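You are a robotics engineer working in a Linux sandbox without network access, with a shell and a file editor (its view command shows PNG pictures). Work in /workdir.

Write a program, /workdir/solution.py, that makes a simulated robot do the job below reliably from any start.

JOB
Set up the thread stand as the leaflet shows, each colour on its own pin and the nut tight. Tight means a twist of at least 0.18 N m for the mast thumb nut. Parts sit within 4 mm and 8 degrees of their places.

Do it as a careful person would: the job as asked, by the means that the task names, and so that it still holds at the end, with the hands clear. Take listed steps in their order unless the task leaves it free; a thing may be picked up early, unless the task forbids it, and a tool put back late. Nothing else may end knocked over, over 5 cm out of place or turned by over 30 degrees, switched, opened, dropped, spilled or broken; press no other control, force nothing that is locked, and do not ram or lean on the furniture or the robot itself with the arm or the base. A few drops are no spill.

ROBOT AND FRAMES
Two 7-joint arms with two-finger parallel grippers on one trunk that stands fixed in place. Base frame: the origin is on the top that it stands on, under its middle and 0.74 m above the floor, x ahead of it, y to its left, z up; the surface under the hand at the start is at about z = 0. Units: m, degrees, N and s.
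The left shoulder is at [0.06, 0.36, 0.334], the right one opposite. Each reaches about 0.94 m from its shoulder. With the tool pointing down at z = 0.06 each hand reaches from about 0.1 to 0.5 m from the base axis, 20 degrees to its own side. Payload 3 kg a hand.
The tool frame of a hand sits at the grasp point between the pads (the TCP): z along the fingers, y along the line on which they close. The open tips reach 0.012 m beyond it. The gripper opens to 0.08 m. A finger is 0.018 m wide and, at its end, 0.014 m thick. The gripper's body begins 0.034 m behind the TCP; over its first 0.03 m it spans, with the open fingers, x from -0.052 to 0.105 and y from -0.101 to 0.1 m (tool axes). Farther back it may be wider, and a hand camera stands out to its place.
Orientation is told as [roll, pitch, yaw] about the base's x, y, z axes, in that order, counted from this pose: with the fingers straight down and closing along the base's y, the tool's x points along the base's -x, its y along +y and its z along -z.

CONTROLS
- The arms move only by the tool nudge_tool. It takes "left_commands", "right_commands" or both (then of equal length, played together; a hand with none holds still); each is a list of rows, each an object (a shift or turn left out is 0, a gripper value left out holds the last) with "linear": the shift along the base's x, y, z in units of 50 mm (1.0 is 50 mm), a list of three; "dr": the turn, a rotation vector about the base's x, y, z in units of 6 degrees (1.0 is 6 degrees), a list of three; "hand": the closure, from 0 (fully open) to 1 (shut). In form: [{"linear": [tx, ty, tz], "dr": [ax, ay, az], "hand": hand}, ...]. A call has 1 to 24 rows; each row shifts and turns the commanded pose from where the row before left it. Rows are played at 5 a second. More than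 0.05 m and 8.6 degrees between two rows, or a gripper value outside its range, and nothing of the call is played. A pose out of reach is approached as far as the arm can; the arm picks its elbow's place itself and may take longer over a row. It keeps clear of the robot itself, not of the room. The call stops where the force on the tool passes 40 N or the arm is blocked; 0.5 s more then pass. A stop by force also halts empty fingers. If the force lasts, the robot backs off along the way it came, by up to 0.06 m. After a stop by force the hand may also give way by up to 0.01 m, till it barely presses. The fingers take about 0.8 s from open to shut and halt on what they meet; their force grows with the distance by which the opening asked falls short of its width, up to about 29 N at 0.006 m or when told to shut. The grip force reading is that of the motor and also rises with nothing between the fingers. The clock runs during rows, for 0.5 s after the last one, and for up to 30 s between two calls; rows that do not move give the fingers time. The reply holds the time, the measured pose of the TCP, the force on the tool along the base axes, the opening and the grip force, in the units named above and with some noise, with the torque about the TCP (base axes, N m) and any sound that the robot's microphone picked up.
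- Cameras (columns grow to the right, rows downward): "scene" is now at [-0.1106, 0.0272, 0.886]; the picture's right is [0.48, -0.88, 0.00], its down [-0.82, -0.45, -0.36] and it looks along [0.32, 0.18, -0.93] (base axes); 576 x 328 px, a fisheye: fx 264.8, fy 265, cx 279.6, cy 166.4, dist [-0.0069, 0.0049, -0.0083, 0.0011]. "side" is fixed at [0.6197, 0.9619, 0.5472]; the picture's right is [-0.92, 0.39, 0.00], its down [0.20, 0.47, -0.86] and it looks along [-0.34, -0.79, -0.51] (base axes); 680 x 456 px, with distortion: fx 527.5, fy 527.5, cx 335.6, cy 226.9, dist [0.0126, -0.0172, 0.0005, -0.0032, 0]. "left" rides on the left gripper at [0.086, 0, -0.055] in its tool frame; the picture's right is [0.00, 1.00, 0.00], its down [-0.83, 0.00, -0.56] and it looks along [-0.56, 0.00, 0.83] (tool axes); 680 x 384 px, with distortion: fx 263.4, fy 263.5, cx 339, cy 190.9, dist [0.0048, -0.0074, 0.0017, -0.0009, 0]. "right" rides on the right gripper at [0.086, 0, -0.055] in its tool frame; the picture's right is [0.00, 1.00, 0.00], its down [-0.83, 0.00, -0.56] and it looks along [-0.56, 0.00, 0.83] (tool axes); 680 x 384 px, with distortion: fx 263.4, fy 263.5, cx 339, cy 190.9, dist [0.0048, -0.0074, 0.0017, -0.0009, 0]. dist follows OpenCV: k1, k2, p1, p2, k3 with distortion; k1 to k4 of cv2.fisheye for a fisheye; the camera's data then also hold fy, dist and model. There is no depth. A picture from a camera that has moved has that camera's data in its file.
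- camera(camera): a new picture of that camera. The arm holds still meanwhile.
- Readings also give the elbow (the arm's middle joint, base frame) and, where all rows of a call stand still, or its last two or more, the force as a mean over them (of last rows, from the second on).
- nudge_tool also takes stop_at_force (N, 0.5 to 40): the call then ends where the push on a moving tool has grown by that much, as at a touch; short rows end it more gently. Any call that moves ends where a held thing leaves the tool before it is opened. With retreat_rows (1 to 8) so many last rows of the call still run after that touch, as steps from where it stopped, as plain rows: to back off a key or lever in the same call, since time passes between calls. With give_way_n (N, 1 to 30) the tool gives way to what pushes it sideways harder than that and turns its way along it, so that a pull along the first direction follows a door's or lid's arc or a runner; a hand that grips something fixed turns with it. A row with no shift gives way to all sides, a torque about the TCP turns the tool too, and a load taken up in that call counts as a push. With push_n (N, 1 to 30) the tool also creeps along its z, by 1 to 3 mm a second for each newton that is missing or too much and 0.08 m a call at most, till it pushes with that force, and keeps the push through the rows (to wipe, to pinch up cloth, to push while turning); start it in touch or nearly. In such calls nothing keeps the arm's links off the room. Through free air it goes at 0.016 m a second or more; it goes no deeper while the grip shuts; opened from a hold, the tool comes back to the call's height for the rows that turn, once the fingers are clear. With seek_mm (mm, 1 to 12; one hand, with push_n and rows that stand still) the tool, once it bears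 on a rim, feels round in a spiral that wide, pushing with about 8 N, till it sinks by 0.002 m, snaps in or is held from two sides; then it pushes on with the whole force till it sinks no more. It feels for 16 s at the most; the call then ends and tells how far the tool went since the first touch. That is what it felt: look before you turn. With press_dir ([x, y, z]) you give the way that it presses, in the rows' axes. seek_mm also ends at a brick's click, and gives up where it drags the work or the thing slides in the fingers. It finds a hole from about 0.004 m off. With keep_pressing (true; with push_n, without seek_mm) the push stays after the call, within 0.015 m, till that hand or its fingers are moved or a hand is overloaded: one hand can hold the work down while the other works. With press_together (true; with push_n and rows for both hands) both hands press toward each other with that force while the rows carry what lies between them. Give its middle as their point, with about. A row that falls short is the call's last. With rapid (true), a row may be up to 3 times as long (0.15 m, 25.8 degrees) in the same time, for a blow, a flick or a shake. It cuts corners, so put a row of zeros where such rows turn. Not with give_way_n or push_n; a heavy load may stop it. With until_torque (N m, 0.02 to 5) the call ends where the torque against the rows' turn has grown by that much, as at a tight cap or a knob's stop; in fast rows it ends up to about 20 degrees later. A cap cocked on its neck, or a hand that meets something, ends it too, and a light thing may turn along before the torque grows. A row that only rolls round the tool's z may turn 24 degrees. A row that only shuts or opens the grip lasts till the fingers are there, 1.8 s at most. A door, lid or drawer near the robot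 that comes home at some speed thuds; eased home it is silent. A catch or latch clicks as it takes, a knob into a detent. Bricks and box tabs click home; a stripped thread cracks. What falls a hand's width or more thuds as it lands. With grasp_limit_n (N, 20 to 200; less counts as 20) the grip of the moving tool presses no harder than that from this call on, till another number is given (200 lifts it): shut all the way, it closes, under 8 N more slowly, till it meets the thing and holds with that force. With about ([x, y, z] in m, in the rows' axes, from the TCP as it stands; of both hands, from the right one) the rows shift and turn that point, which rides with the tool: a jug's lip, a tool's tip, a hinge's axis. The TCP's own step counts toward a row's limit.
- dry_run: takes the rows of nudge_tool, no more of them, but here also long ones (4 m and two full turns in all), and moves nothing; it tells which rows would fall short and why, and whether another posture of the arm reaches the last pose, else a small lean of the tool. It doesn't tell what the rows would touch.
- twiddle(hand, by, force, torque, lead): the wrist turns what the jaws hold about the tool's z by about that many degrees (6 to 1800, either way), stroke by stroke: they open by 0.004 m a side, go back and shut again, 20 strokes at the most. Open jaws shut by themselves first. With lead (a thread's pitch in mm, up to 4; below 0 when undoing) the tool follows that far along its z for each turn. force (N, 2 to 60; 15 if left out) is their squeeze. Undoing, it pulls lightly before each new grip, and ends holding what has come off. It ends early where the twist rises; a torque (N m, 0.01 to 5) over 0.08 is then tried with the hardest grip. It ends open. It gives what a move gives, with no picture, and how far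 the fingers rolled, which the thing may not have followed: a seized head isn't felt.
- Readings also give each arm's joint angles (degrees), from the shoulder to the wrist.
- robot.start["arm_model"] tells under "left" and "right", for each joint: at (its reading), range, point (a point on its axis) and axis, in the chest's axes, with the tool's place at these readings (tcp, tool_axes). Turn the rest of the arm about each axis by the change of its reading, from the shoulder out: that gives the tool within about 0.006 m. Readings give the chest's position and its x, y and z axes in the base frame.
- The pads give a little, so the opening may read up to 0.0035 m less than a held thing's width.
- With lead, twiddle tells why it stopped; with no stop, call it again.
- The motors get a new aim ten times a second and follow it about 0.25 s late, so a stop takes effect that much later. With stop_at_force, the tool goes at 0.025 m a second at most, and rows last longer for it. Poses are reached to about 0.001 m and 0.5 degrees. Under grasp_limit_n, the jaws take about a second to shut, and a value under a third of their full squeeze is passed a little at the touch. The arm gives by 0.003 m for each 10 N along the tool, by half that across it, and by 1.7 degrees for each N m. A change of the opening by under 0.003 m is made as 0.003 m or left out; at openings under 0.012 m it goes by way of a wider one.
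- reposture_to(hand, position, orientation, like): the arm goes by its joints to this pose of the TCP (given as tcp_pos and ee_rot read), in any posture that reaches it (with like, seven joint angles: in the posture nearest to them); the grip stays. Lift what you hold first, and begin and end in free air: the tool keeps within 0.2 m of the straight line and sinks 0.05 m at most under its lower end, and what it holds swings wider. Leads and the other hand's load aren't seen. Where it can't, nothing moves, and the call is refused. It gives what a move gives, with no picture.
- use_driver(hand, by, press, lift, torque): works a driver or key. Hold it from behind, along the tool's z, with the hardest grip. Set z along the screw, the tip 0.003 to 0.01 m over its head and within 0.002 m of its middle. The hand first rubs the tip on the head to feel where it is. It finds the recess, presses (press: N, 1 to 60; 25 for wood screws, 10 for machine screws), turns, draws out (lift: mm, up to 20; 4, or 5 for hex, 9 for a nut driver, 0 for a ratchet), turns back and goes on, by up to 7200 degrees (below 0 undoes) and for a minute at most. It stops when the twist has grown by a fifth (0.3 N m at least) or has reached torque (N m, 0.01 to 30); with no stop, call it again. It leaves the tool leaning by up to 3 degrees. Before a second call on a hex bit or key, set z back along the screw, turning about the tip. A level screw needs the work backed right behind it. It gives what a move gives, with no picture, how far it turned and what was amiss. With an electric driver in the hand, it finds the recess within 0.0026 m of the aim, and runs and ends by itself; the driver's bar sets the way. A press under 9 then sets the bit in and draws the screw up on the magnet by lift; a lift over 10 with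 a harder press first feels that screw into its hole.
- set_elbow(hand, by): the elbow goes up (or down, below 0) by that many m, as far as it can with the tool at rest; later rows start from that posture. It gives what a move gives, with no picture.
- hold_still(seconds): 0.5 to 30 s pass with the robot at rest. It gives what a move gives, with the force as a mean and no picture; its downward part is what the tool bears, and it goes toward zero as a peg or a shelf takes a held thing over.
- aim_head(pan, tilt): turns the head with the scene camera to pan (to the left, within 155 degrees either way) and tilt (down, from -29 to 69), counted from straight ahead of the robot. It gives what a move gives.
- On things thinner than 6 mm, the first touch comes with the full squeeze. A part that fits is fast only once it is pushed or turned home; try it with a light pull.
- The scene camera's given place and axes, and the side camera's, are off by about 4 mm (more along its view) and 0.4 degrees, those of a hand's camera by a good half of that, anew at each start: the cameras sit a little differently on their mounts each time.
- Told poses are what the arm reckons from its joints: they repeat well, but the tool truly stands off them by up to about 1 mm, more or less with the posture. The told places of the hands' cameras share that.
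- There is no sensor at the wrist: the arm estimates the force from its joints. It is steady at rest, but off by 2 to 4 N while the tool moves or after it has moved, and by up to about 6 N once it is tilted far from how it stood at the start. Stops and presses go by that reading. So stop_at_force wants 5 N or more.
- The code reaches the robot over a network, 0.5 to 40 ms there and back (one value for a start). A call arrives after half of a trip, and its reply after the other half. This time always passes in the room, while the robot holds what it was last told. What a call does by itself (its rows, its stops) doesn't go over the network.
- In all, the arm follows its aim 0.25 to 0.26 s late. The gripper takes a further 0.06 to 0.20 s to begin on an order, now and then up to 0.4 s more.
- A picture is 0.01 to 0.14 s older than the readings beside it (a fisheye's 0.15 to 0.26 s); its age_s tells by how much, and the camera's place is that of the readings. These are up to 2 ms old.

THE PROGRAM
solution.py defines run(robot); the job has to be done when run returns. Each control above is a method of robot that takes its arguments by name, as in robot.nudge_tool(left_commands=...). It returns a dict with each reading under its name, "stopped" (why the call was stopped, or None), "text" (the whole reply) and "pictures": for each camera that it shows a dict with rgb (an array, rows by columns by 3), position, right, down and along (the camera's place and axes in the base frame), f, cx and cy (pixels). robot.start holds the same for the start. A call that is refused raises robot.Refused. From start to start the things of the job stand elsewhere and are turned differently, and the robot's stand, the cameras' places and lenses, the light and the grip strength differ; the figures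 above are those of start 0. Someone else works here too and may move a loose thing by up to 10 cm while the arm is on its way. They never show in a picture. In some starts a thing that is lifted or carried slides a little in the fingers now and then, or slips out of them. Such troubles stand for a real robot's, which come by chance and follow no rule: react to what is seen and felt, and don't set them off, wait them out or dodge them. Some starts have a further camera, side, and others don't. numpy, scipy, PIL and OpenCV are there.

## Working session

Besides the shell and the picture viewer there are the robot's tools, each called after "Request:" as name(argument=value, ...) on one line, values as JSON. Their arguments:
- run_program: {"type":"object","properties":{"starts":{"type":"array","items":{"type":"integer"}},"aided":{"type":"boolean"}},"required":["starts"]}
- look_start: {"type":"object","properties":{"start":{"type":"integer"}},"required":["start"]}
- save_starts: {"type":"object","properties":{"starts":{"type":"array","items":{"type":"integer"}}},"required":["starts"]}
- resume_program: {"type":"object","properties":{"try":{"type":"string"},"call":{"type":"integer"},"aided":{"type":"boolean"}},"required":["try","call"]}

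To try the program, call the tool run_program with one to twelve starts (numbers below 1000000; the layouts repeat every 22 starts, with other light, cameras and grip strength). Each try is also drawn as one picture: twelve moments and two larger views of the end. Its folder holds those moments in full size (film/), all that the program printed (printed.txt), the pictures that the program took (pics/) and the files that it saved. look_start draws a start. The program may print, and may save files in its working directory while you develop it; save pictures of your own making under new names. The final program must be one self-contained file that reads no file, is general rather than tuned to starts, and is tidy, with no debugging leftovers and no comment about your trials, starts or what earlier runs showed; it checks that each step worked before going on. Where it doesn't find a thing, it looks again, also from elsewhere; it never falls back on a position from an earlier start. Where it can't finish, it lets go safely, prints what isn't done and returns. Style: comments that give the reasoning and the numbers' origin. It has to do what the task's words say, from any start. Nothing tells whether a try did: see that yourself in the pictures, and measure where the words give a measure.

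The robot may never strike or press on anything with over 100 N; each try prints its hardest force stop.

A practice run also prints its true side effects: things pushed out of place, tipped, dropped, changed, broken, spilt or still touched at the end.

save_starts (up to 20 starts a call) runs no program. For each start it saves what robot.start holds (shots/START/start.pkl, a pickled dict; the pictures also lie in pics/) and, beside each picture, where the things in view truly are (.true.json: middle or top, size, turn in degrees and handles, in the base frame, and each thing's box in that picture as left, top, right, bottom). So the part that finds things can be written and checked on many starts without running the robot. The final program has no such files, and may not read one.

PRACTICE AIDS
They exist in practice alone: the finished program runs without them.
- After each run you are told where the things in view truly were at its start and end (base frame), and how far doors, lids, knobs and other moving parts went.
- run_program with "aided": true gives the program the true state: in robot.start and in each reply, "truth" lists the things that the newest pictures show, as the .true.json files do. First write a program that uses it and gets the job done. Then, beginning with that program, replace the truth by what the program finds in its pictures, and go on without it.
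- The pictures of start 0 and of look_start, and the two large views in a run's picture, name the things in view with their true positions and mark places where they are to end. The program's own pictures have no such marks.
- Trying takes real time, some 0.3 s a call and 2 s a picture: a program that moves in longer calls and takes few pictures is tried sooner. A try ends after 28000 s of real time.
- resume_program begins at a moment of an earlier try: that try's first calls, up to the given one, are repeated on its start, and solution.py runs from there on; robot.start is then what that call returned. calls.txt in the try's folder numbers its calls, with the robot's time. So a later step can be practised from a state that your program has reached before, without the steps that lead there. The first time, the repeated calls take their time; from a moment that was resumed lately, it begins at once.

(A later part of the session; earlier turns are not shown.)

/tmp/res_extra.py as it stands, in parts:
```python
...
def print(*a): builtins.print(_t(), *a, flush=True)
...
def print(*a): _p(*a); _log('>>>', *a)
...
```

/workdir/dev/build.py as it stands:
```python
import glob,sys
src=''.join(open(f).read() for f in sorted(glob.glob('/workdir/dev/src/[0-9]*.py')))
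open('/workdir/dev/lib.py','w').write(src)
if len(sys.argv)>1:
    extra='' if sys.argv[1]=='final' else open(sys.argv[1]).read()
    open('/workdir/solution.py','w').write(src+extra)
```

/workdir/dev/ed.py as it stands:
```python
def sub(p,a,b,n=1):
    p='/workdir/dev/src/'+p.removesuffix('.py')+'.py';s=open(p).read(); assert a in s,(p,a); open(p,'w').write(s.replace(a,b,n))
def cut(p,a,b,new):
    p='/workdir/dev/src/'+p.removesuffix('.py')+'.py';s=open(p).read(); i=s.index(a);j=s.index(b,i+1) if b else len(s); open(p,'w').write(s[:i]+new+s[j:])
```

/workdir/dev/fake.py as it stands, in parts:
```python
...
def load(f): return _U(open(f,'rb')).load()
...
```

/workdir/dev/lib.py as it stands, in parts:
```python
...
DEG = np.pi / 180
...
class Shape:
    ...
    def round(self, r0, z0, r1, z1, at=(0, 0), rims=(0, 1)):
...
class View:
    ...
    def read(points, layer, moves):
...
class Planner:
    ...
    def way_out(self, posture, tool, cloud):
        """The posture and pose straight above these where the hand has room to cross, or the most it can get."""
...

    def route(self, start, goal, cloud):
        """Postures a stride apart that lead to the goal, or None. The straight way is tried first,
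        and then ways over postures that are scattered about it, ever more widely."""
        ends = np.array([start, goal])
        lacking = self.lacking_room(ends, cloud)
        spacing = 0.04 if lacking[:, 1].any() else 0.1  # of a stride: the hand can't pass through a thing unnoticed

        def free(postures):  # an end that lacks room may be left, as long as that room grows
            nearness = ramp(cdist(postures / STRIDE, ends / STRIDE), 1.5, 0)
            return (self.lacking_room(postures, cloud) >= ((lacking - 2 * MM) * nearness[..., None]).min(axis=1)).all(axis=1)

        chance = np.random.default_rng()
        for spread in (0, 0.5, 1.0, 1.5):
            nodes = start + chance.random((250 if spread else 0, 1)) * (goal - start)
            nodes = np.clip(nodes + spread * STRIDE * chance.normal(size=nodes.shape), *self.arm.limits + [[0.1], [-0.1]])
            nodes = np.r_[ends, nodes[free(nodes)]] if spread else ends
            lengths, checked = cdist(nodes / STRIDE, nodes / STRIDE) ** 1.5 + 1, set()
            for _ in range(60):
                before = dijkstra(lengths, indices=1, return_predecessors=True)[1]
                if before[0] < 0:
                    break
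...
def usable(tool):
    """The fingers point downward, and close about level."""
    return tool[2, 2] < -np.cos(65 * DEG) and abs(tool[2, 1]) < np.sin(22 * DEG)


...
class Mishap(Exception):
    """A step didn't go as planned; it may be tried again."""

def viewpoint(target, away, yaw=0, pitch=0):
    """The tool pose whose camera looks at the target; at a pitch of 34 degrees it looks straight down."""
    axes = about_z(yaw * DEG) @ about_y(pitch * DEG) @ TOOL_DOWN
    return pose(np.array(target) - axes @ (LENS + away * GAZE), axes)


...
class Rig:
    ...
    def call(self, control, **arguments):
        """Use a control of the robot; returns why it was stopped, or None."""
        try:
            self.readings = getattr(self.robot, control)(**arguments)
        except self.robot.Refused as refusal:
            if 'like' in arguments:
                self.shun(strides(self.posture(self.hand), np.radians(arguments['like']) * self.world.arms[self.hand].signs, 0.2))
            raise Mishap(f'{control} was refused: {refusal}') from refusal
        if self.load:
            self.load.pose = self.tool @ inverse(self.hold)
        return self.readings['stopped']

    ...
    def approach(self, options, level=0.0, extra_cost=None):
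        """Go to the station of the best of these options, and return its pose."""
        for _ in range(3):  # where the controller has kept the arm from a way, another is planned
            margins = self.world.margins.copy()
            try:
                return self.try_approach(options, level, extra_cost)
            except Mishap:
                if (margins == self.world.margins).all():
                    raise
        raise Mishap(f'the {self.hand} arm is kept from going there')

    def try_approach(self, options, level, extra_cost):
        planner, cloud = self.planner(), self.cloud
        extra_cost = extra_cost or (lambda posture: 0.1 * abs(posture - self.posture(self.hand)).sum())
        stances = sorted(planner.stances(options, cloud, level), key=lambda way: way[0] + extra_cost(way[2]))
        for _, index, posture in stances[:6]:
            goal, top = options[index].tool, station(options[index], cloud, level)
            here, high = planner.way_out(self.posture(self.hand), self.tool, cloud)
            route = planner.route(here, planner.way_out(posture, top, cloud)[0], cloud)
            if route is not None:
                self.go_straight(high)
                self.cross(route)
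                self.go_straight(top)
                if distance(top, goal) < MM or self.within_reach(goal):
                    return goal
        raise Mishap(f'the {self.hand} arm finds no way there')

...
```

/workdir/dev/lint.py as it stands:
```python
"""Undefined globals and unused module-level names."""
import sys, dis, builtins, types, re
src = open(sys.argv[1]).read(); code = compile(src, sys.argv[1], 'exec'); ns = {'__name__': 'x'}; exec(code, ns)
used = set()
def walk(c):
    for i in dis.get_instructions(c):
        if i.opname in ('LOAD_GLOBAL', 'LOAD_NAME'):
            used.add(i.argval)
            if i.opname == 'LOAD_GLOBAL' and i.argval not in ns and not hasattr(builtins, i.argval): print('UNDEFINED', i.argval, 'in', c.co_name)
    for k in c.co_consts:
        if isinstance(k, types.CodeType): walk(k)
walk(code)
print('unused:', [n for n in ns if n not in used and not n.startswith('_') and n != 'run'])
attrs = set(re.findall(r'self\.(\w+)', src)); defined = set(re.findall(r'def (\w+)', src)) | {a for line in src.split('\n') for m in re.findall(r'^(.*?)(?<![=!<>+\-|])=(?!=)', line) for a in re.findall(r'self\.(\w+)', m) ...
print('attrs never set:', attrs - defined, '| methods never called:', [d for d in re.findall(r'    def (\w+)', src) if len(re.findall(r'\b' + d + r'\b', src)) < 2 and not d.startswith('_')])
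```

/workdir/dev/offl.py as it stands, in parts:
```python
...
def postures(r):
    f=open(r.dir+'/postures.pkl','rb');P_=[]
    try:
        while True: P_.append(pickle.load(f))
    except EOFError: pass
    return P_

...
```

```bash
cd /workdir/dev; export OMP_NUM_THREADS=1; python3 - <<'EOF'
from ed import *
sub('7_grips','tool[2, 2] < -np.cos(65 * DEG)','tool[2, 2] < -np.cos(70 * DEG)')
EOF
python3 build.py; sed -n 45,133p src/5_arm.py; cat > /tmp/r1.py <<'EOF'
exec(open('offl.py').read())
ok=[];ref=[]
for d in sorted(glob.glob('/workdir/runs/03[1-9]*')):
    try: f=open(d+'/postures.pkl','rb')
    except: continue
    prev={}
    try:
        while True:
            h,q,idle,gap,what=pickle.load(f)
            if what=='refused': ref.append((d[-12:],h,np.degrees(prev.get(h,q)).round(),np.degrees(q).round()))
            elif what=='ok':
                if h in prev and abs(q-prev[h]).max()>.25: ok.append(np.degrees(q))
                prev[h]=q
    except EOFError: pass
ok=np.array(ok);print(len(ok),np.histogram(ok[:,5],[-40,-20,-10,0,10,20,30,40,60,200])[0])
for x in ref: print(*x)
EOF
PYTHONPATH=$PYTHONPATH:. python3 /tmp/r1.py
```

```text
                       for share in (0, 0.5, 1) for z in np.linspace(-0.034, 0.012, 7)])
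    return np.r_[finger, finger * [1, -1, 1], BODY]


class Arm:
    """The kinematics of an arm. Postures are arrays (n, 7), with the same signs for both arms."""

    def __init__(self, model, chest):
        points, axes = carry(chest, np.array(model['point'])), unit(np.array(model['axis'])) @ chest[:3, :3].T
        self.set_axes(points, axes)
        links = self.links(-np.radians([model['at']]))[0]
        axes = np.einsum('jab,jb->ja', links[:, :3, :3], axes)
        self.signs = np.where(axes[:, 2] < -0.9, -1, 1)  # one arm counts its rolling joints the other way
        self.set_axes(carry(links, points[:, None])[:, 0], axes * self.signs[:, None])
        self.limits = np.sort(np.radians(model['range']) * self.signs[:, None], axis=1).T
        tool = pose(model['tcp'], turn(turn_of(np.array(model['tool_axes']).T)))
        self.tool = links[-1] @ chest @ tool
        self.shoulder = np.r_[self.points[0, :2], self.points[1, 2]]
        self.carriers = np.r_[LINK_BALLS[:, 0], np.full(len(HAND_BALLS), 6)].astype(int)
        self.centres = np.r_[LINK_BALLS[:, 1:4] + self.shoulder, carry(self.tool, HAND_BALLS[:, :3])]

    def set_axes(self, points, axes):
        self.points, self.axes = points, axes
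        self.screws = np.zeros((7, 4, 4))
        self.screws[:, :3, :3] = np.cross(np.eye(3), axes[:, None])
        self.screws[:, :3, 3] = np.cross(points, axes)

    def links(self, postures):
        angles = postures[..., None, None]
        links = np.eye(4) + np.sin(angles) * self.screws + (1 - np.cos(angles)) * (self.screws @ self.screws)
        for joint in range(1, 7):
            links[:, joint] = links[:, joint - 1] @ links[:, joint]
        return links

    def tools(self, postures):
        return self.links(postures)[:, -1] @ self.tool

    def balls(self, postures):
        return carry(self.links(postures)[:, self.carriers], self.centres[:, None])[:, :, 0]

    def solve(self, postures, goals, rounds=2, damping=1e-5, to_spare=3 * DEG):
        """Move to the goals by the least joint motion, as the robot's own controller does.

        Returns the postures and whether each got there with an angle to spare at every joint.
        """
        for left in range(rounds, -1, -1):
            links = self.links(postures)
            tools = links[:, -1] @ self.tool
            sine = np.cross(tools[:, :3, :3], goals[..., :3, :3], axis=-2).sum(axis=2) / 2
            cosine = ((tools[:, :3, :3] * goals[..., :3, :3]).sum(axis=(1, 2)) - 1) / 2
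            size = np.linalg.norm(sine, axis=1) + 1e-12
            error = np.c_[goals[..., :3, 3] - tools[:, :3, 3], sine * (np.arctan2(size, cosine) / size)[:, None]]
            if left == 0:
                spare = np.minimum(postures - self.limits[0], self.limits[1] - postures).min(axis=1)
                return postures, (np.linalg.norm(error, axis=1) < 2 * MM) & (spare >= to_spare)
            axes = np.einsum('njab,jb->nja', links[..., :3, :3], self.axes)
            levers = tools[:, None, :3, 3] - carry(links, self.points[:, None])[:, :, 0]
            effect = np.concatenate([np.cross(axes, levers), axes], axis=2)
            step = (effect @ np.linalg.solve(effect.swapaxes(1, 2) @ effect + damping * np.eye(6), error[..., None]))[..., 0]
            step /= np.maximum(1, abs(step).max(axis=1, keepdims=True) / 0.5)
            postures = np.clip(postures + step, *self.limits)

    def postures_for(self, goals):
        """Postures that reach the goals, and the goal of each. The elbow is up or swung aside;
        for fingers that point back at the arm's own foot, the wrist may have to turn over."""
        wrists = goals[:, :3, 3] - 0.2 * goals[:, :3, 2] - self.shoulder
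        bearing, far = np.arctan2(wrists[:, 1], wrists[:, 0]), np.hypot(wrists[:, 0], wrists[:, 1])
        seeds = []
        for swing, twist, bend in np.radians([(0, 0, 60), (-35, 0, 60), (35, 0, 60), (-70, 0, 60), (70, 0, 60),
                                              (-25, -145, -20), (25, 145, -20)]):
            seed = np.tile([0, 0, 0, 0, twist, bend, 0], (len(goals), 1))
            seed[:, 0], seed[:, 1], seed[:, 2], seed[:, 3] = bearing - swing, 2 * far - 0.7, swing, 3.3 - 2.4 * far
            seed = np.clip(seed, *self.limits)
            swung = self.tools(seed)[:, :3, :3].swapaxes(1, 2) @ goals[:, :3, :3]
            roll = np.arctan2(swung[:, 1, 0] - swung[:, 0, 1], swung[:, 0, 0] + swung[:, 1, 1])
            middle = self.limits[:, 6].mean()
            seed[:, 6] = (roll - middle + np.pi) % (2 * np.pi) - np.pi + middle
            seeds.append(np.clip(seed, *self.limits))
        which = np.tile(np.arange(len(goals)), len(seeds))
        postures, reached = self.solve(np.concatenate(seeds), goals[which], rounds=16, damping=1e-3)
        return postures[reached], which[reached]

    def strain(self, postures):
        """A cost: an elbow swung aside, a joint near its end, a stretched arm."""
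        spare = np.minimum(postures - self.limits[0], self.limits[1] - postures)
        return (0.5 * postures[:, 2] ** 2 + 0.3 * postures[:, 4] ** 2 + ramp(spare, 20 * DEG, 0).sum(axis=1)
                + 2 * ramp(postures[:, 3], 75 * DEG, 35 * DEG))


10805 [  16   18   31  134  262  603 1614 5313 2814]
/031_start85 right [ 34.  -3.  46. 134.   6.  32. -76.] [  31.   -6.   46.  131.   -2.   41. -123.]
/031_start86 right [ 58.  -4.   9. 127.   1.  56.  47.] [ 73.   7.  -0. 115.  -0.  58.  93.]
032_start106 left [-69.  11.  -8. 134.  -2.  30. -30.] [-80.  15.  -5. 130.  -7.  26.  31.]
/032_start96 left [-46.  -8.  -4. 131.   6.  59. -52.] [-73.   6.  -0. 115.   0.  59. -93.]
/032_start98 right [ 26.  -2.  23. 139.  -7.  44. -18.] [ 56.  14.  30. 131. -11.  37. -16.]
036_start150 right [ 22.  -4.  29. 131.  48.  -1.  -8.] [ 30.  26.  37. 112.  89. -26. -13.]
036_start150 right [-39.  -3.  40. 164. -26. -27. -51.] [-67.  13.  66. 148. -15.  11. -13.]
038_start157 right [ 56.  -4.   1. 149.  -1.  34. -42.] [ 53.  16.  29. 125. -21.  37. -30.]
039_start172 right [-119.   30.  100.  151.  -78.   -5. -150.] [-109.   33.   87.  148. -113.  -27. -177.]
039_start175 right [ -16.  -18.   25.  158. -121.  -12. -115.] [   4.  -14.   16.  160.  -87.   -5. -105.]
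039_start175 right [ -16.  -18.   25.  158. -121.  -12. -115.] [-14. -11.  36. 155. -77.  -4. -85.]
039_start175 right [ -16.  -18.   25.  158. -121.  -12. -115.] [-14. -11.  36. 155. -77.  -4. -85.]
039_start175 right [ -16.  -18.   25.  158. -121.  -12. -115.] [   6.  -17.   21.  157.  -78.   11. -138.]
039_start175 right [ -16.  -18.   25.  158. -121.  -12. -115.] [  -3.  -12.   16.  152.  -82.   12. -139.]
039_start175 right [ -16.  -18.   25.  158. -121.  -12. -115.] [ -3. -23.  21. 156. -92.  -7. -83.]
```

```bash
cd /workdir/dev; export OMP_NUM_THREADS=1; python3 - <<'EOF'
from ed import *
sub('6_room','''    def route(self, start, goal, cloud):
        """Postures a stride apart that lead to the goal, or None. The straight way is tried first,
        and then ways over postures that are scattered about it, ever more widely."""''','''    def route(self, start, goal, cloud, straight=True):
        """Postures a stride apart that lead to the goal, or None. The straight way is tried first, if
        at all, and then ways over postures that are scattered about it, ever more widely."""''')
sub('6_room','for spread in (0, 0.5, 1.0, 1.5):','for spread in (0, 0.5, 1.0, 1.5)[not straight:]:')
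sub('8_rig','''def viewpoint(''','''class Refusal(Mishap):
    """The controller won't go this way; nothing has moved."""


def viewpoint(''')
sub('8_rig',"raise Mishap(f'{control} was refused: {refusal}') from refusal","raise Refusal(f'{control} was refused: {refusal}') from refusal")
sub('8_rig','''        for _ in range(3):  # where the controller has kept the arm from a way, another is planned
            margins = self.world.margins.copy()
            try:
                return self.try_approach(options, level, extra_cost)
            except Mishap:
                if (margins == self.world.margins).all():
                    raise''','''        for attempt in range(4):  # where the controller has kept the arm from a way, another is planned
            margins = self.world.margins.copy()
            try:
                return self.try_approach(options, level, extra_cost, straight=attempt == 0)
            except Mishap as mishap:
                if (margins == self.world.margins).all() and not isinstance(mishap, Refusal):
                    raise''')
sub('8_rig','def try_approach(self, options, level, extra_cost):','def try_approach(self, options, level, extra_cost, straight):')
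sub('8_rig','planner.way_out(posture, top, cloud)[0], cloud)','planner.way_out(posture, top, cloud)[0], cloud, straight)')
EOF
python3 build.py dbg.py; python3 lint.py lib.py; grep -n "route\|try_approach" fake.py dbg.py | head; timeout 500 python3 fake.py 21 2>&1 | tail -5
```

```text
unused: []
attrs never set: set() | methods never called: []
21  padR3.8 padL4.7 padL6.7/10 padL11.5/26 holR3.0/10 holR2.2 holR11.3/10 holL12.1/60 masR3.8 conL4.3 conL4.0 conR6.0 conL8.2/45 guiL5.3/20 spaR2.5 guiL7.9/20 nut*R6.4/20 nutR3.1 | swings 199 calls 500 96s
```

Request:
run_program(starts=[199,200,201,202,203,204,205,206,207,209,210,211])

```text
start 199: the program ran to its end; ended at 1394 s after 646 calls; force stops 0; side effects: none; picture: runs/042_start199/film.png
truly, at the start (base frame, m): thread stand base middle [0.355, 0.05, 0.045], turned -90.0 degrees; cone pad middle [0.181, -0.103, 0.005], turned -123.0 degrees; cone holder middle [0.42, -0.11, 0.033], turned -90.0 degrees; overlock cone middle [0.463, 0.315, 0.067], turned 6.0 degrees; cone pad middle [0.341, -0.293, 0.013], turned -30.0 degrees; cone holder middle [0.404, -0.207, 0.033], turned -142.0 degrees; overlock cone middle [0.183, 0.302, 0.059], turned -6.0 degrees; cone pad middle [0.181, -0.28, 0.005], turned 57.0 degrees; cone holder middle [0.415, -0.285, 0.033], turned -90.0 degrees; overlock cone middle [0.26, 0.238, 0.067], turned -92.0 degrees; cone pad middle [0.321, -0.14, 0.013], turned 153.0 degrees; cone holder middle [0.485, -0.102, 0.033], turned -111.0 degrees; overlock cone middle [0.374, 0.231, 0.067], turned -3.0 degrees; square mast middle [0.483, -0.245, 0.118], turned -90.0 degrees; thread guide arm middle [0.323, 0.424, 0.018], turned -2.0 degrees; thread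 guide arm middle [0.324, 0.474, 0.018], turned -2.0 degrees
truly, at the end (base frame, m): thread stand base middle [0.355, 0.05, 0.045], turned -90.0 degrees; cone pad middle [0.298, -0.008, 0.019], turned -103.0 degrees; cone holder middle [0.298, -0.008, 0.049], turned -71.0 degrees; overlock cone middle [0.412, 0.108, 0.083], turned -34.0 degrees; cone pad middle [0.413, 0.108, 0.019], turned 87.0 degrees; cone holder middle [0.297, 0.109, 0.049], turned -102.0 degrees; overlock cone middle [0.411, -0.006, 0.083], turned -25.0 degrees; cone pad middle [0.412, -0.008, 0.019], turned 33.0 degrees; cone holder middle [0.413, -0.007, 0.049], turned -39.0 degrees; overlock cone middle [0.296, 0.108, 0.083], turned -101.0 degrees; cone pad middle [0.296, 0.107, 0.019], turned 172.0 degrees; cone holder middle [0.413, 0.108, 0.049], turned -81.0 degrees; overlock cone middle [0.296, -0.007, 0.083], turned -121.0 degrees; square mast middle [0.355, 0.05, 0.124], turned -46.0 degrees; thread guide arm middle [0.355, 0.05, 0.217], turned -137.0 degrees; thread guide arm middle [0.354, 0.05, 0.193], turned -46.0 degrees
[ 129.3   56 c92 p28] survey 18 parts
[ 752.2  136 c371 p79] Once more: things have changed round a cone.
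[1394.2  172 c609 p121] The thread stand is set up, and its nut is tight.
[1394.2  172 c609 p121] END

start 200: the program ran to its end; ended at 1332 s after 619 calls; force stops 0; side effects: none; picture: runs/042_start200/film.png
truly, at the start (base frame, m): thread stand base middle [0.355, -0.05, 0.045], turned -90.0 degrees; cone pad middle [0.253, -0.212, 0.013], turned -90.0 degrees; cone holder middle [0.479, -0.395, 0.033], turned 156.0 degrees; overlock cone middle [0.446, 0.107, 0.067], turned 6.0 degrees; cone pad middle [0.232, -0.3, 0.013], turned 135.0 degrees; cone holder middle [0.415, -0.29, 0.033], turned -90.0 degrees; overlock cone middle [0.185, 0.22, 0.059], turned 143.0 degrees; cone pad middle [0.222, -0.39, 0.013], turned 88.0 degrees; cone holder middle [0.387, -0.358, 0.033], turned 87.0 degrees; overlock cone middle [0.246, 0.126, 0.067], turned -11.0 degrees; cone pad middle [0.339, -0.243, 0.013], turned -3.0 degrees; cone holder middle [0.469, -0.195, 0.033], turned -162.0 degrees; overlock cone middle [0.383, 0.193, 0.067], turned 89.0 degrees; square mast middle [0.483, -0.345, 0.118], turned -90.0 degrees; thread guide arm middle [0.32, 0.31, 0.018], turned 0.0 degrees; thread guide arm middle [0.32, 0.36, 0.018], turned 0.0 degrees
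truly, at the end (base frame, m): thread stand base middle [0.355, -0.05, 0.045], turned -90.0 degrees; cone pad middle [0.297, 0.008, 0.019], turned -51.0 degrees; cone holder middle [0.414, -0.107, 0.049], turned -154.0 degrees; overlock cone middle [0.413, 0.008, 0.083], turned -5.0 degrees; cone pad middle [0.413, 0.008, 0.019], turned 14.0 degrees; cone holder middle [0.298, 0.009, 0.049], turned -40.0 degrees; overlock cone middle [0.412, -0.107, 0.083], turned -157.0 degrees; cone pad middle [0.413, -0.108, 0.019], turned 56.0 degrees; cone holder middle [0.297, -0.107, 0.049], turned 117.0 degrees; overlock cone middle [0.296, 0.008, 0.083], turned -20.0 degrees; cone pad middle [0.297, -0.108, 0.019], turned -3.0 degrees; cone holder middle [0.414, 0.009, 0.049], turned -123.0 degrees; overlock cone middle [0.297, -0.108, 0.083], turned -21.0 degrees; square mast middle [0.355, -0.05, 0.124], turned -45.0 degrees; thread guide arm middle [0.355, -0.05, 0.193], turned -46.0 degrees; thread guide arm middle [0.355, -0.049, 0.217], turned 44.0 degrees
[ 125.9   58 c91 p28] survey 18 parts
[ 169.8   76 c98 p30] Once more: things have changed round a pad.
[1331.7  178 c584 p120] The thread stand is set up, and its nut is tight.
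[1331.7  178 c584 p120] END

start 201: the program ran to its end; ended at 1590 s after 722 calls; force stops 0; side effects: none; picture: runs/042_start201/film.png
truly, at the start (base frame, m): thread stand base middle [0.355, -0.05, 0.045], turned -90.0 degrees; cone pad middle [0.253, -0.212, 0.013], turned -90.0 degrees; cone holder middle [0.42, -0.21, 0.033], turned -90.0 degrees; overlock cone middle [0.376, 0.242, 0.067], turned 177.0 degrees; cone pad middle [0.22, -0.299, 0.013], turned 140.0 degrees; cone holder middle [0.426, -0.331, 0.033], turned -109.0 degrees; overlock cone middle [0.263, 0.218, 0.067], turned -90.0 degrees; cone pad middle [0.212, -0.398, 0.012], turned 111.0 degrees; cone holder middle [0.437, -0.403, 0.033], turned 147.0 degrees; overlock cone middle [0.117, 0.118, 0.059], turned 107.0 degrees; cone pad middle [0.34, -0.212, 0.013], turned -90.0 degrees; cone holder middle [0.485, -0.26, 0.033], turned -90.0 degrees; overlock cone middle [0.45, 0.109, 0.067], turned 61.0 degrees; square mast middle [0.483, -0.345, 0.118], turned -90.0 degrees; thread guide arm middle [0.32, 0.31, 0.018], turned 0.0 degrees; thread guide arm middle [0.32, 0.36, 0.018], turned 0.0 degrees
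truly, at the end (base frame, m): thread stand base middle [0.355, -0.05, 0.045], turned -90.0 degrees; cone pad middle [0.297, 0.008, 0.019], turned -69.0 degrees; cone holder middle [0.298, 0.008, 0.049], turned -60.0 degrees; overlock cone middle [0.413, 0.009, 0.083], turned 148.0 degrees; cone pad middle [0.413, 0.009, 0.019], turned 105.0 degrees; cone holder middle [0.413, 0.009, 0.049], turned -71.0 degrees; overlock cone middle [0.413, -0.108, 0.083], turned -9.0 degrees; cone pad middle [0.413, -0.108, 0.019], turned 29.0 degrees; cone holder middle [0.413, -0.108, 0.049], turned 127.0 degrees; overlock cone middle [0.296, 0.008, 0.083], turned 47.0 degrees; cone pad middle [0.298, -0.108, 0.019], turned -93.0 degrees; cone holder middle [0.297, -0.108, 0.049], turned -60.0 degrees; overlock cone middle [0.297, -0.108, 0.083], turned -42.0 degrees; square mast middle [0.355, -0.05, 0.124], turned -45.0 degrees; thread guide arm middle [0.355, -0.05, 0.193], turned -45.0 degrees; thread guide arm middle [0.355, -0.05, 0.217], turned 40.0 degrees
[ 121.0   61 c92 p28] survey 18 parts
[ 172.8   77 c103 p30] Once more: things have changed round a pad.
[1176.7  192 c570 p116] Once more: things have changed round a nut.
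[1183.6  198 c571 p116] Once more: the right arm finds no way there.
[1183.6  204 c571 p116] Once more: the right arm finds no way there.
[1183.6  210 c571 p116] Once more: the right arm finds no way there.
[1292.3  221 c615 p120] Once more: things have changed round a nut.
[1307.5  224 c621 p122] Once more: the hand met something on its way down to a nut.
[1590.3  230 c680 p131] The thread stand is set up, and its nut is tight.
[1590.3  230 c680 p131] END

start 202: the program ran to its end; ended at 1309 s after 634 calls; force stops 0; side effects: none; picture: runs/042_start202/film.png
truly, at the start (base frame, m): thread stand base middle [0.417, 0.143, 0.045], turned -91.0 degrees; cone pad middle [0.22, -0.001, 0.013], turned 4.0 degrees; cone holder middle [0.42, -0.01, 0.033], turned -90.0 degrees; overlock cone middle [0.345, 0.338, 0.067], turned -91.0 degrees; cone pad middle [0.343, -0.095, 0.013], turned -79.0 degrees; cone holder middle [0.415, -0.09, 0.033], turned -90.0 degrees; overlock cone middle [0.271, 0.444, 0.067], turned 114.0 degrees; cone pad middle [0.148, -0.191, 0.005], turned -31.0 degrees; cone holder middle [0.45, -0.193, 0.033], turned 158.0 degrees; overlock cone middle [0.251, 0.34, 0.067], turned -91.0 degrees; cone pad middle [0.34, -0.012, 0.013], turned -90.0 degrees; cone holder middle [0.485, -0.06, 0.033], turned -90.0 degrees; overlock cone middle [0.38, 0.428, 0.067], turned -27.0 degrees; square mast middle [0.483, -0.145, 0.118], turned -90.0 degrees; thread guide arm middle [0.312, 0.527, 0.018], turned -1.0 degrees; thread guide arm middle [0.313, 0.577, 0.018], turned -1.0 degrees
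truly, at the end (base frame, m): thread stand base middle [0.417, 0.143, 0.045], turned -91.0 degrees; cone pad middle [0.476, 0.2, 0.019], turned -6.0 degrees; cone holder middle [0.358, 0.086, 0.049], turned -81.0 degrees; overlock cone middle [0.476, 0.199, 0.083], turned -12.0 degrees; cone pad middle [0.357, 0.086, 0.019], turned -56.0 degrees; cone holder middle [0.36, 0.202, 0.049], turned -70.0 degrees; overlock cone middle [0.473, 0.085, 0.083], turned 4.0 degrees; cone pad middle [0.473, 0.084, 0.019], turned 18.0 degrees; cone holder middle [0.474, 0.084, 0.049], turned 117.0 degrees; overlock cone middle [0.36, 0.201, 0.083], turned -3.0 degrees; cone pad middle [0.36, 0.202, 0.019], turned -78.0 degrees; cone holder middle [0.476, 0.2, 0.049], turned -70.0 degrees; overlock cone middle [0.357, 0.087, 0.083], turned -178.0 degrees; square mast middle [0.417, 0.143, 0.124], turned -46.0 degrees; thread guide arm middle [0.417, 0.143, 0.217], turned -136.0 degrees; thread guide arm middle [0.416, 0.143, 0.193], turned -46.0 degrees
[ 136.4   62 c101 p28] survey 18 parts
[1309.1  143 c600 p116] The thread stand is set up, and its nut is tight.
[1309.1  143 c600 p116] END

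start 203: the program ran to its end; ended at 1401 s after 673 calls; force stops 0; side effects: none; picture: runs/042_start203/film.png
truly, at the start (base frame, m): thread stand base middle [0.355, 0.05, 0.045], turned -90.0 degrees; cone pad middle [0.253, -0.112, 0.013], turned -90.0 degrees; cone holder middle [0.42, -0.11, 0.033], turned -90.0 degrees; overlock cone middle [0.357, 0.222, 0.067], turned -90.0 degrees; cone pad middle [0.253, -0.2, 0.013], turned -90.0 degrees; cone holder middle [0.411, -0.21, 0.033], turned 127.0 degrees; overlock cone middle [0.237, 0.321, 0.067], turned 175.0 degrees; cone pad middle [0.14, -0.221, 0.005], turned -167.0 degrees; cone holder middle [0.461, -0.291, 0.033], turned 86.0 degrees; overlock cone middle [0.273, 0.236, 0.067], turned 163.0 degrees; cone pad middle [0.34, -0.112, 0.013], turned -90.0 degrees; cone holder middle [0.485, -0.16, 0.033], turned -90.0 degrees; overlock cone middle [0.357, 0.318, 0.067], turned -90.0 degrees; square mast middle [0.483, -0.245, 0.118], turned -90.0 degrees; thread guide arm middle [0.32, 0.41, 0.018], turned 0.0 degrees; thread guide arm middle [0.32, 0.46, 0.018], turned 0.0 degrees
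truly, at the end (base frame, m): thread stand base middle [0.355, 0.05, 0.045], turned -90.0 degrees; cone pad middle [0.297, -0.008, 0.019], turned 41.0 degrees; cone holder middle [0.297, -0.007, 0.049], turned -69.0 degrees; overlock cone middle [0.413, 0.108, 0.083], turned -111.0 degrees; cone pad middle [0.414, 0.108, 0.019], turned -34.0 degrees; cone holder middle [0.297, 0.109, 0.049], turned 127.0 degrees; overlock cone middle [0.413, -0.009, 0.083], turned 115.0 degrees; cone pad middle [0.413, -0.007, 0.019], turned -85.0 degrees; cone holder middle [0.413, -0.008, 0.049], turned 126.0 degrees; overlock cone middle [0.297, 0.107, 0.083], turned 144.0 degrees; cone pad middle [0.296, 0.108, 0.019], turned -39.0 degrees; cone holder middle [0.413, 0.108, 0.049], turned -60.0 degrees; overlock cone middle [0.298, -0.008, 0.083], turned -150.0 degrees; square mast middle [0.355, 0.05, 0.124], turned -45.0 degrees; thread guide arm middle [0.355, 0.05, 0.217], turned -135.0 degrees; thread guide arm middle [0.355, 0.05, 0.193], turned -45.0 degrees
[ 131.4   58 c95 p28] survey 18 parts
[ 258.8   89 c137 p35] Once more: the pad has slipped out of the fingers.
[ 295.1  100 c155 p39] Once more: things have changed round a pad.
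[ 379.3  120 c187 p47] Once more: things have changed round a pad.
[1400.6  190 c636 p130] The thread stand is set up, and its nut is tight.
[1400.6  190 c636 p130] END

start 204: the program ran to its end; ended at 1562 s after 723 calls; force stops 1, the hardest at 40 N; side effects: none; picture: runs/042_start204/film.png
truly, at the start (base frame, m): thread stand base middle [0.356, -0.004, 0.045], turned -91.0 degrees; cone pad middle [0.168, -0.212, 0.005], turned -93.0 degrees; cone holder middle [0.42, -0.16, 0.033], turned -90.0 degrees; overlock cone middle [0.357, 0.172, 0.067], turned -90.0 degrees; cone pad middle [0.253, -0.25, 0.013], turned -90.0 degrees; cone holder middle [0.459, -0.23, 0.033], turned -18.0 degrees; overlock cone middle [0.132, 0.241, 0.059], turned -128.0 degrees; cone pad middle [0.253, -0.338, 0.013], turned -90.0 degrees; cone holder middle [0.431, -0.309, 0.033], turned 168.0 degrees; overlock cone middle [0.264, 0.194, 0.067], turned -76.0 degrees; cone pad middle [0.34, -0.162, 0.013], turned -90.0 degrees; cone holder middle [0.34, -0.344, 0.033], turned -179.0 degrees; overlock cone middle [0.444, 0.197, 0.067], turned -161.0 degrees; square mast middle [0.483, -0.295, 0.118], turned -90.0 degrees; thread guide arm middle [0.32, 0.36, 0.018], turned 0.0 degrees; thread guide arm middle [0.32, 0.41, 0.018], turned 0.0 degrees
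truly, at the end (base frame, m): thread stand base middle [0.358, -0.002, 0.045], turned -90.0 degrees; cone pad middle [0.416, 0.057, 0.019], turned -53.0 degrees; cone holder middle [0.3, 0.056, 0.049], turned -59.0 degrees; overlock cone middle [0.415, 0.057, 0.083], turned -99.0 degrees; cone pad middle [0.3, -0.06, 0.019], turned -60.0 degrees; cone holder middle [0.3, -0.06, 0.049], turned 13.0 degrees; overlock cone middle [0.416, -0.059, 0.083], turned -177.0 degrees; cone pad middle [0.417, -0.059, 0.019], turned -119.0 degrees; cone holder middle [0.416, -0.059, 0.049], turned 139.0 degrees; overlock cone middle [0.3, 0.056, 0.083], turned -86.0 degrees; cone pad middle [0.3, 0.055, 0.019], turned -63.0 degrees; cone holder middle [0.416, 0.057, 0.049], turned -120.0 degrees; overlock cone middle [0.3, -0.061, 0.083], turned 89.0 degrees; square mast middle [0.358, -0.002, 0.124], turned -45.0 degrees; thread guide arm middle [0.358, -0.002, 0.217], turned 41.0 degrees; thread guide arm middle [0.358, -0.002, 0.193], turned -45.0 degrees
[ 122.8   40 c94 p28] survey 18 parts
[ 544.4  107 c272 p61] Once more: a holder is not where it was.
[1264.3  204 c615 p121] Once more: a nut is not where it was.
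[1562.1  210 c683 p133] The thread stand is set up, and its nut is tight.
[1562.1  210 c683 p133] END

start 205: the program ran to its end; ended at 1463 s after 687 calls; force stops 0; side effects: none; picture: runs/042_start205/film.png
truly, at the start (base frame, m): thread stand base middle [0.384, -0.145, 0.045], turned -88.0 degrees; cone pad middle [0.253, -0.312, 0.013], turned -90.0 degrees; cone holder middle [0.42, -0.31, 0.033], turned -90.0 degrees; overlock cone middle [0.455, 0.098, 0.067], turned 127.0 degrees; cone pad middle [0.253, -0.4, 0.013], turned -90.0 degrees; cone holder middle [0.415, -0.39, 0.033], turned -90.0 degrees; overlock cone middle [0.145, 0.149, 0.059], turned -105.0 degrees; cone pad middle [0.157, -0.465, 0.005], turned 135.0 degrees; cone holder middle [0.474, -0.509, 0.033], turned -89.0 degrees; overlock cone middle [0.138, 0.022, 0.059], turned -169.0 degrees; cone pad middle [0.34, -0.312, 0.013], turned -90.0 degrees; cone holder middle [0.485, -0.36, 0.033], turned -90.0 degrees; overlock cone middle [0.357, 0.118, 0.067], turned -90.0 degrees; square mast middle [0.483, -0.445, 0.118], turned -90.0 degrees; thread guide arm middle [0.32, 0.21, 0.018], turned 0.0 degrees; thread guide arm middle [0.32, 0.26, 0.018], turned 0.0 degrees
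truly, at the end (base frame, m): thread stand base middle [0.384, -0.145, 0.045], turned -88.0 degrees; cone pad middle [0.328, -0.204, 0.019], turned -59.0 degrees; cone holder middle [0.325, -0.089, 0.049], turned -68.0 degrees; overlock cone middle [0.441, -0.085, 0.083], turned 110.0 degrees; cone pad middle [0.441, -0.085, 0.019], turned -8.0 degrees; cone holder middle [0.44, -0.085, 0.049], turned -58.0 degrees; overlock cone middle [0.445, -0.202, 0.083], turned -102.0 degrees; cone pad middle [0.445, -0.201, 0.019], turned -146.0 degrees; cone holder middle [0.444, -0.2, 0.049], turned -48.0 degrees; overlock cone middle [0.324, -0.09, 0.083], turned -87.0 degrees; cone pad middle [0.324, -0.089, 0.019], turned -30.0 degrees; cone holder middle [0.328, -0.205, 0.049], turned 142.0 degrees; overlock cone middle [0.328, -0.204, 0.083], turned -22.0 degrees; square mast middle [0.384, -0.145, 0.124], turned -43.0 degrees; thread guide arm middle [0.384, -0.145, 0.193], turned -44.0 degrees; thread guide arm middle [0.384, -0.145, 0.217], turned 46.0 degrees
[ 134.7   56 c99 p28] survey 18 parts
[ 788.8  150 c400 p83] Once more: things have changed round a cone.
[1262.4  190 c630 p125] The nut has met the rim of its seat.
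[1463.2  192 c650 p128] The thread stand is set up, and its nut is tight.
[1463.2  192 c650 p128] END

start 206: the program ran to its end; ended at 1386 s after 645 calls; force stops 0; side effects: none; picture: runs/042_start206/film.png
truly, at the start (base frame, m): thread stand base middle [0.352, -0.145, 0.045], turned -91.0 degrees; cone pad middle [0.253, -0.312, 0.013], turned -90.0 degrees; cone holder middle [0.42, -0.31, 0.033], turned -90.0 degrees; overlock cone middle [0.394, 0.009, 0.067], turned -171.0 degrees; cone pad middle [0.253, -0.4, 0.013], turned -90.0 degrees; cone holder middle [0.415, -0.39, 0.033], turned -90.0 degrees; overlock cone middle [0.263, 0.118, 0.067], turned -90.0 degrees; cone pad middle [0.14, -0.52, 0.005], turned 34.0 degrees; cone holder middle [0.451, -0.503, 0.033], turned 149.0 degrees; overlock cone middle [0.141, 0.053, 0.059], turned 106.0 degrees; cone pad middle [0.34, -0.312, 0.013], turned -90.0 degrees; cone holder middle [0.485, -0.36, 0.033], turned -90.0 degrees; overlock cone middle [0.44, 0.136, 0.067], turned -153.0 degrees; square mast middle [0.483, -0.445, 0.118], turned -90.0 degrees; thread guide arm middle [0.32, 0.21, 0.018], turned 0.0 degrees; thread guide arm middle [0.32, 0.26, 0.018], turned 0.0 degrees
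truly, at the end (base frame, m): thread stand base middle [0.352, -0.145, 0.045], turned -91.0 degrees; cone pad middle [0.293, -0.201, 0.019], turned -71.0 degrees; cone holder middle [0.294, -0.202, 0.049], turned -59.0 degrees; overlock cone middle [0.41, -0.088, 0.083], turned -110.0 degrees; cone pad middle [0.411, -0.088, 0.019], turned -112.0 degrees; cone holder middle [0.295, -0.085, 0.049], turned -110.0 degrees; overlock cone middle [0.409, -0.204, 0.083], turned -111.0 degrees; cone pad middle [0.41, -0.203, 0.019], turned 117.0 degrees; cone holder middle [0.409, -0.204, 0.049], turned -142.0 degrees; overlock cone middle [0.294, -0.085, 0.083], turned -134.0 degrees; cone pad middle [0.295, -0.086, 0.019], turned -82.0 degrees; cone holder middle [0.411, -0.088, 0.049], turned -51.0 degrees; overlock cone middle [0.293, -0.202, 0.083], turned 106.0 degrees; square mast middle [0.352, -0.145, 0.124], turned -46.0 degrees; thread guide arm middle [0.352, -0.145, 0.193], turned -46.0 degrees; thread guide arm middle [0.352, -0.145, 0.217], turned 42.0 degrees
[ 131.3   43 c98 p28] survey 18 parts
[1385.7  173 c609 p121] The thread stand is set up, and its nut is tight.
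[1385.7  173 c609 p121] END

start 207: the program ran to its end; ended at 1343 s after 637 calls; force stops 0; side effects: none; picture: runs/042_start207/film.png
truly, at the start (base frame, m): thread stand base middle [0.369, 0.149, 0.045], turned -91.0 degrees; cone pad middle [0.253, -0.012, 0.013], turned -90.0 degrees; cone holder middle [0.42, -0.01, 0.033], turned -90.0 degrees; overlock cone middle [0.375, 0.306, 0.067], turned 4.0 degrees; cone pad middle [0.253, -0.1, 0.013], turned -90.0 degrees; cone holder middle [0.415, -0.09, 0.033], turned -90.0 degrees; overlock cone middle [0.222, 0.422, 0.067], turned -17.0 degrees; cone pad middle [0.148, -0.217, 0.005], turned -91.0 degrees; cone holder middle [0.415, -0.185, 0.033], turned -90.0 degrees; overlock cone middle [0.276, 0.321, 0.067], turned -1.0 degrees; cone pad middle [0.34, -0.012, 0.013], turned -90.0 degrees; cone holder middle [0.335, -0.104, 0.033], turned -160.0 degrees; overlock cone middle [0.472, 0.363, 0.067], turned 48.0 degrees; square mast middle [0.483, -0.145, 0.118], turned -90.0 degrees; thread guide arm middle [0.325, 0.509, 0.018], turned -1.0 degrees; thread guide arm middle [0.326, 0.559, 0.018], turned -1.0 degrees
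truly, at the end (base frame, m): thread stand base middle [0.369, 0.149, 0.045], turned -91.0 degrees; cone pad middle [0.31, 0.092, 0.019], turned -91.0 degrees; cone holder middle [0.31, 0.093, 0.049], turned -72.0 degrees; overlock cone middle [0.428, 0.206, 0.083], turned -8.0 degrees; cone pad middle [0.428, 0.206, 0.019], turned -120.0 degrees; cone holder middle [0.312, 0.209, 0.049], turned -71.0 degrees; overlock cone middle [0.425, 0.09, 0.083], turned -129.0 degrees; cone pad middle [0.426, 0.09, 0.019], turned -15.0 degrees; cone holder middle [0.426, 0.09, 0.049], turned -71.0 degrees; overlock cone middle [0.312, 0.208, 0.083], turned 108.0 degrees; cone pad middle [0.313, 0.208, 0.019], turned -109.0 degrees; cone holder middle [0.428, 0.206, 0.049], turned -142.0 degrees; overlock cone middle [0.31, 0.092, 0.083], turned -93.0 degrees; square mast middle [0.369, 0.149, 0.124], turned -47.0 degrees; thread guide arm middle [0.369, 0.149, 0.217], turned 42.0 degrees; thread guide arm middle [0.369, 0.149, 0.193], turned -48.0 degrees
[ 139.5   62 c101 p28] survey 18 parts
[1342.5  170 c603 p119] The thread stand is set up, and its nut is tight.
[1342.5  170 c603 p119] END

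start 209: the program ran to its end; ended at 1407 s after 658 calls; force stops 0; side effects: none; picture: runs/042_start209/film.png
truly, at the start (base frame, m): thread stand base middle [0.412, -0.005, 0.045], turned 1.0 degrees; cone pad middle [0.253, -0.162, 0.013], turned -90.0 degrees; cone holder middle [0.42, -0.16, 0.033], turned -90.0 degrees; overlock cone middle [0.429, 0.163, 0.067], turned -92.0 degrees; cone pad middle [0.228, -0.241, 0.013], turned -180.0 degrees; cone holder middle [0.404, -0.247, 0.033], turned -40.0 degrees; overlock cone middle [0.295, 0.262, 0.067], turned 156.0 degrees; cone pad middle [0.253, -0.338, 0.013], turned -90.0 degrees; cone holder middle [0.396, -0.33, 0.033], turned 44.0 degrees; overlock cone middle [0.157, 0.186, 0.059], turned -48.0 degrees; cone pad middle [0.34, -0.162, 0.013], turned -90.0 degrees; cone holder middle [0.485, -0.21, 0.033], turned -90.0 degrees; overlock cone middle [0.418, 0.268, 0.067], turned -125.0 degrees; square mast middle [0.483, -0.295, 0.118], turned -90.0 degrees; thread guide arm middle [0.32, 0.36, 0.018], turned 0.0 degrees; thread guide arm middle [0.32, 0.41, 0.018], turned 0.0 degrees
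truly, at the end (base frame, m): thread stand base middle [0.412, -0.005, 0.045], turned 1.0 degrees; cone pad middle [0.355, -0.063, 0.019], turned -79.0 degrees; cone holder middle [0.471, -0.062, 0.049], turned -78.0 degrees; overlock cone middle [0.353, 0.053, 0.083], turned -81.0 degrees; cone pad middle [0.353, 0.053, 0.019], turned -149.0 degrees; cone holder middle [0.355, -0.064, 0.049], turned -9.0 degrees; overlock cone middle [0.469, 0.055, 0.083], turned -103.0 degrees; cone pad middle [0.469, 0.054, 0.019], turned 151.0 degrees; cone holder middle [0.47, 0.053, 0.049], turned 115.0 degrees; overlock cone middle [0.354, -0.063, 0.083], turned -87.0 degrees; cone pad middle [0.471, -0.062, 0.019], turned -66.0 degrees; cone holder middle [0.354, 0.053, 0.049], turned -58.0 degrees; overlock cone middle [0.471, -0.062, 0.083], turned 175.0 degrees; square mast middle [0.412, -0.005, 0.124], turned -44.0 degrees; thread guide arm middle [0.413, -0.005, 0.193], turned 46.0 degrees; thread guide arm middle [0.412, -0.005, 0.217], turned -44.0 degrees
[ 119.8   52 c92 p28] survey 18 parts
[ 169.9   69 c103 p30] Once more: things have changed round a pad.
[1092.0  174 c538 p112] Once more: the guide arm has slipped out of the fingers.
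[1406.5  181 c622 p127] The thread stand is set up, and its nut is tight.
[1406.5  181 c622 p127] END

start 210: the program ran to its end; ended at 1350 s after 656 calls; force stops 0; side effects: none; picture: runs/042_start210/film.png
truly, at the start (base frame, m): thread stand base middle [0.366, 0.058, 0.045], turned -91.0 degrees; cone pad middle [0.213, -0.109, 0.013], turned -102.0 degrees; cone holder middle [0.42, -0.11, 0.033], turned -90.0 degrees; overlock cone middle [0.446, 0.348, 0.067], turned -12.0 degrees; cone pad middle [0.282, -0.288, 0.013], turned -178.0 degrees; cone holder middle [0.403, -0.198, 0.033], turned -146.0 degrees; overlock cone middle [0.25, 0.362, 0.067], turned 14.0 degrees; cone pad middle [0.139, -0.245, 0.005], turned 94.0 degrees; cone holder middle [0.415, -0.285, 0.033], turned -90.0 degrees; overlock cone middle [0.172, 0.266, 0.063], turned 55.0 degrees; cone pad middle [0.34, -0.112, 0.013], turned -90.0 degrees; cone holder middle [0.495, -0.119, 0.033], turned 13.0 degrees; overlock cone middle [0.445, 0.256, 0.067], turned -10.0 degrees; square mast middle [0.483, -0.245, 0.118], turned -90.0 degrees; thread guide arm middle [0.317, 0.429, 0.018], turned -3.0 degrees; thread guide arm middle [0.319, 0.479, 0.018], turned -3.0 degrees
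truly, at the end (base frame, m): thread stand base middle [0.366, 0.058, 0.045], turned -91.0 degrees; cone pad middle [0.307, 0.001, 0.019], turned -62.0 degrees; cone holder middle [0.425, 0.116, 0.049], turned -73.0 degrees; overlock cone middle [0.424, 0.116, 0.083], turned -43.0 degrees; cone pad middle [0.425, 0.116, 0.019], turned -128.0 degrees; cone holder middle [0.308, 0.116, 0.049], turned -107.0 degrees; overlock cone middle [0.423, 0.0, 0.083], turned -65.0 degrees; cone pad middle [0.423, 0.0, 0.019], turned 173.0 degrees; cone holder middle [0.423, 0.0, 0.049], turned -41.0 degrees; overlock cone middle [0.308, 0.117, 0.083], turned -168.0 degrees; cone pad middle [0.309, 0.117, 0.019], turned -67.0 degrees; cone holder middle [0.307, 0.001, 0.049], turned 43.0 degrees; overlock cone middle [0.306, 0.001, 0.083], turned -131.0 degrees; square mast middle [0.366, 0.059, 0.124], turned -46.0 degrees; thread guide arm middle [0.366, 0.059, 0.217], turned -139.0 degrees; thread guide arm middle [0.366, 0.059, 0.193], turned -46.0 degrees
[ 109.6   27 c92 p28] survey 18 parts
[ 425.8   81 c222 p50] Once more: the holder has slipped out of the fingers.
[1350.2  136 c621 p124] The thread stand is set up, and its nut is tight.
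[1350.2  136 c621 p124] END

start 211: the program ran to its end; ended at 1329 s after 636 calls; force stops 1, the hardest at 52 N; side effects: none; picture: runs/042_start211/film.png
truly, at the start (base frame, m): thread stand base middle [0.355, 0.05, 0.045], turned -90.0 degrees; cone pad middle [0.253, -0.112, 0.013], turned -90.0 degrees; cone holder middle [0.42, -0.11, 0.033], turned -90.0 degrees; overlock cone middle [0.47, 0.209, 0.067], turned 143.0 degrees; cone pad middle [0.305, -0.197, 0.013], turned -29.0 degrees; cone holder middle [0.394, -0.211, 0.033], turned -14.0 degrees; overlock cone middle [0.263, 0.318, 0.067], turned -90.0 degrees; cone pad middle [0.153, -0.245, 0.005], turned 72.0 degrees; cone holder middle [0.444, -0.303, 0.033], turned -169.0 degrees; overlock cone middle [0.306, 0.212, 0.067], turned 108.0 degrees; cone pad middle [0.34, -0.112, 0.013], turned -90.0 degrees; cone holder middle [0.494, -0.131, 0.033], turned -139.0 degrees; overlock cone middle [0.431, 0.336, 0.067], turned 172.0 degrees; square mast middle [0.483, -0.245, 0.118], turned -90.0 degrees; thread guide arm middle [0.32, 0.41, 0.018], turned 0.0 degrees; thread guide arm middle [0.32, 0.46, 0.018], turned 0.0 degrees
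truly, at the end (base frame, m): thread stand base middle [0.355, 0.05, 0.045], turned -90.0 degrees; cone pad middle [0.297, -0.008, 0.019], turned -69.0 degrees; cone holder middle [0.413, 0.109, 0.049], turned -70.0 degrees; overlock cone middle [0.413, 0.108, 0.083], turned 123.0 degrees; cone pad middle [0.413, 0.109, 0.019], turned -25.0 degrees; cone holder middle [0.298, -0.008, 0.049], turned 16.0 degrees; overlock cone middle [0.413, -0.009, 0.083], turned -170.0 degrees; cone pad middle [0.414, -0.008, 0.019], turned 12.0 degrees; cone holder middle [0.413, -0.008, 0.049], turned -108.0 degrees; overlock cone middle [0.297, 0.108, 0.083], turned 108.0 degrees; cone pad middle [0.298, 0.108, 0.019], turned -50.0 degrees; cone holder middle [0.298, 0.108, 0.049], turned -99.0 degrees; overlock cone middle [0.296, -0.007, 0.083], turned 48.0 degrees; square mast middle [0.355, 0.05, 0.124], turned -45.0 degrees; thread guide arm middle [0.355, 0.05, 0.217], turned -136.0 degrees; thread guide arm middle [0.355, 0.05, 0.193], turned -45.0 degrees
[ 125.0   55 c93 p28] survey 18 parts
[ 352.7   98 c182 p43] It may have fallen into place: the pad has slipped out of the fingers.
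[ 629.0  112 c322 p68] The holder for khaki has met the rim of its seat.
[1150.1  157 c584 p118] The nut has met the rim of its seat.
[1328.9  158 c602 p120] The thread stand is set up, and its nut is tight.
[1328.9  158 c602 p120] END
```

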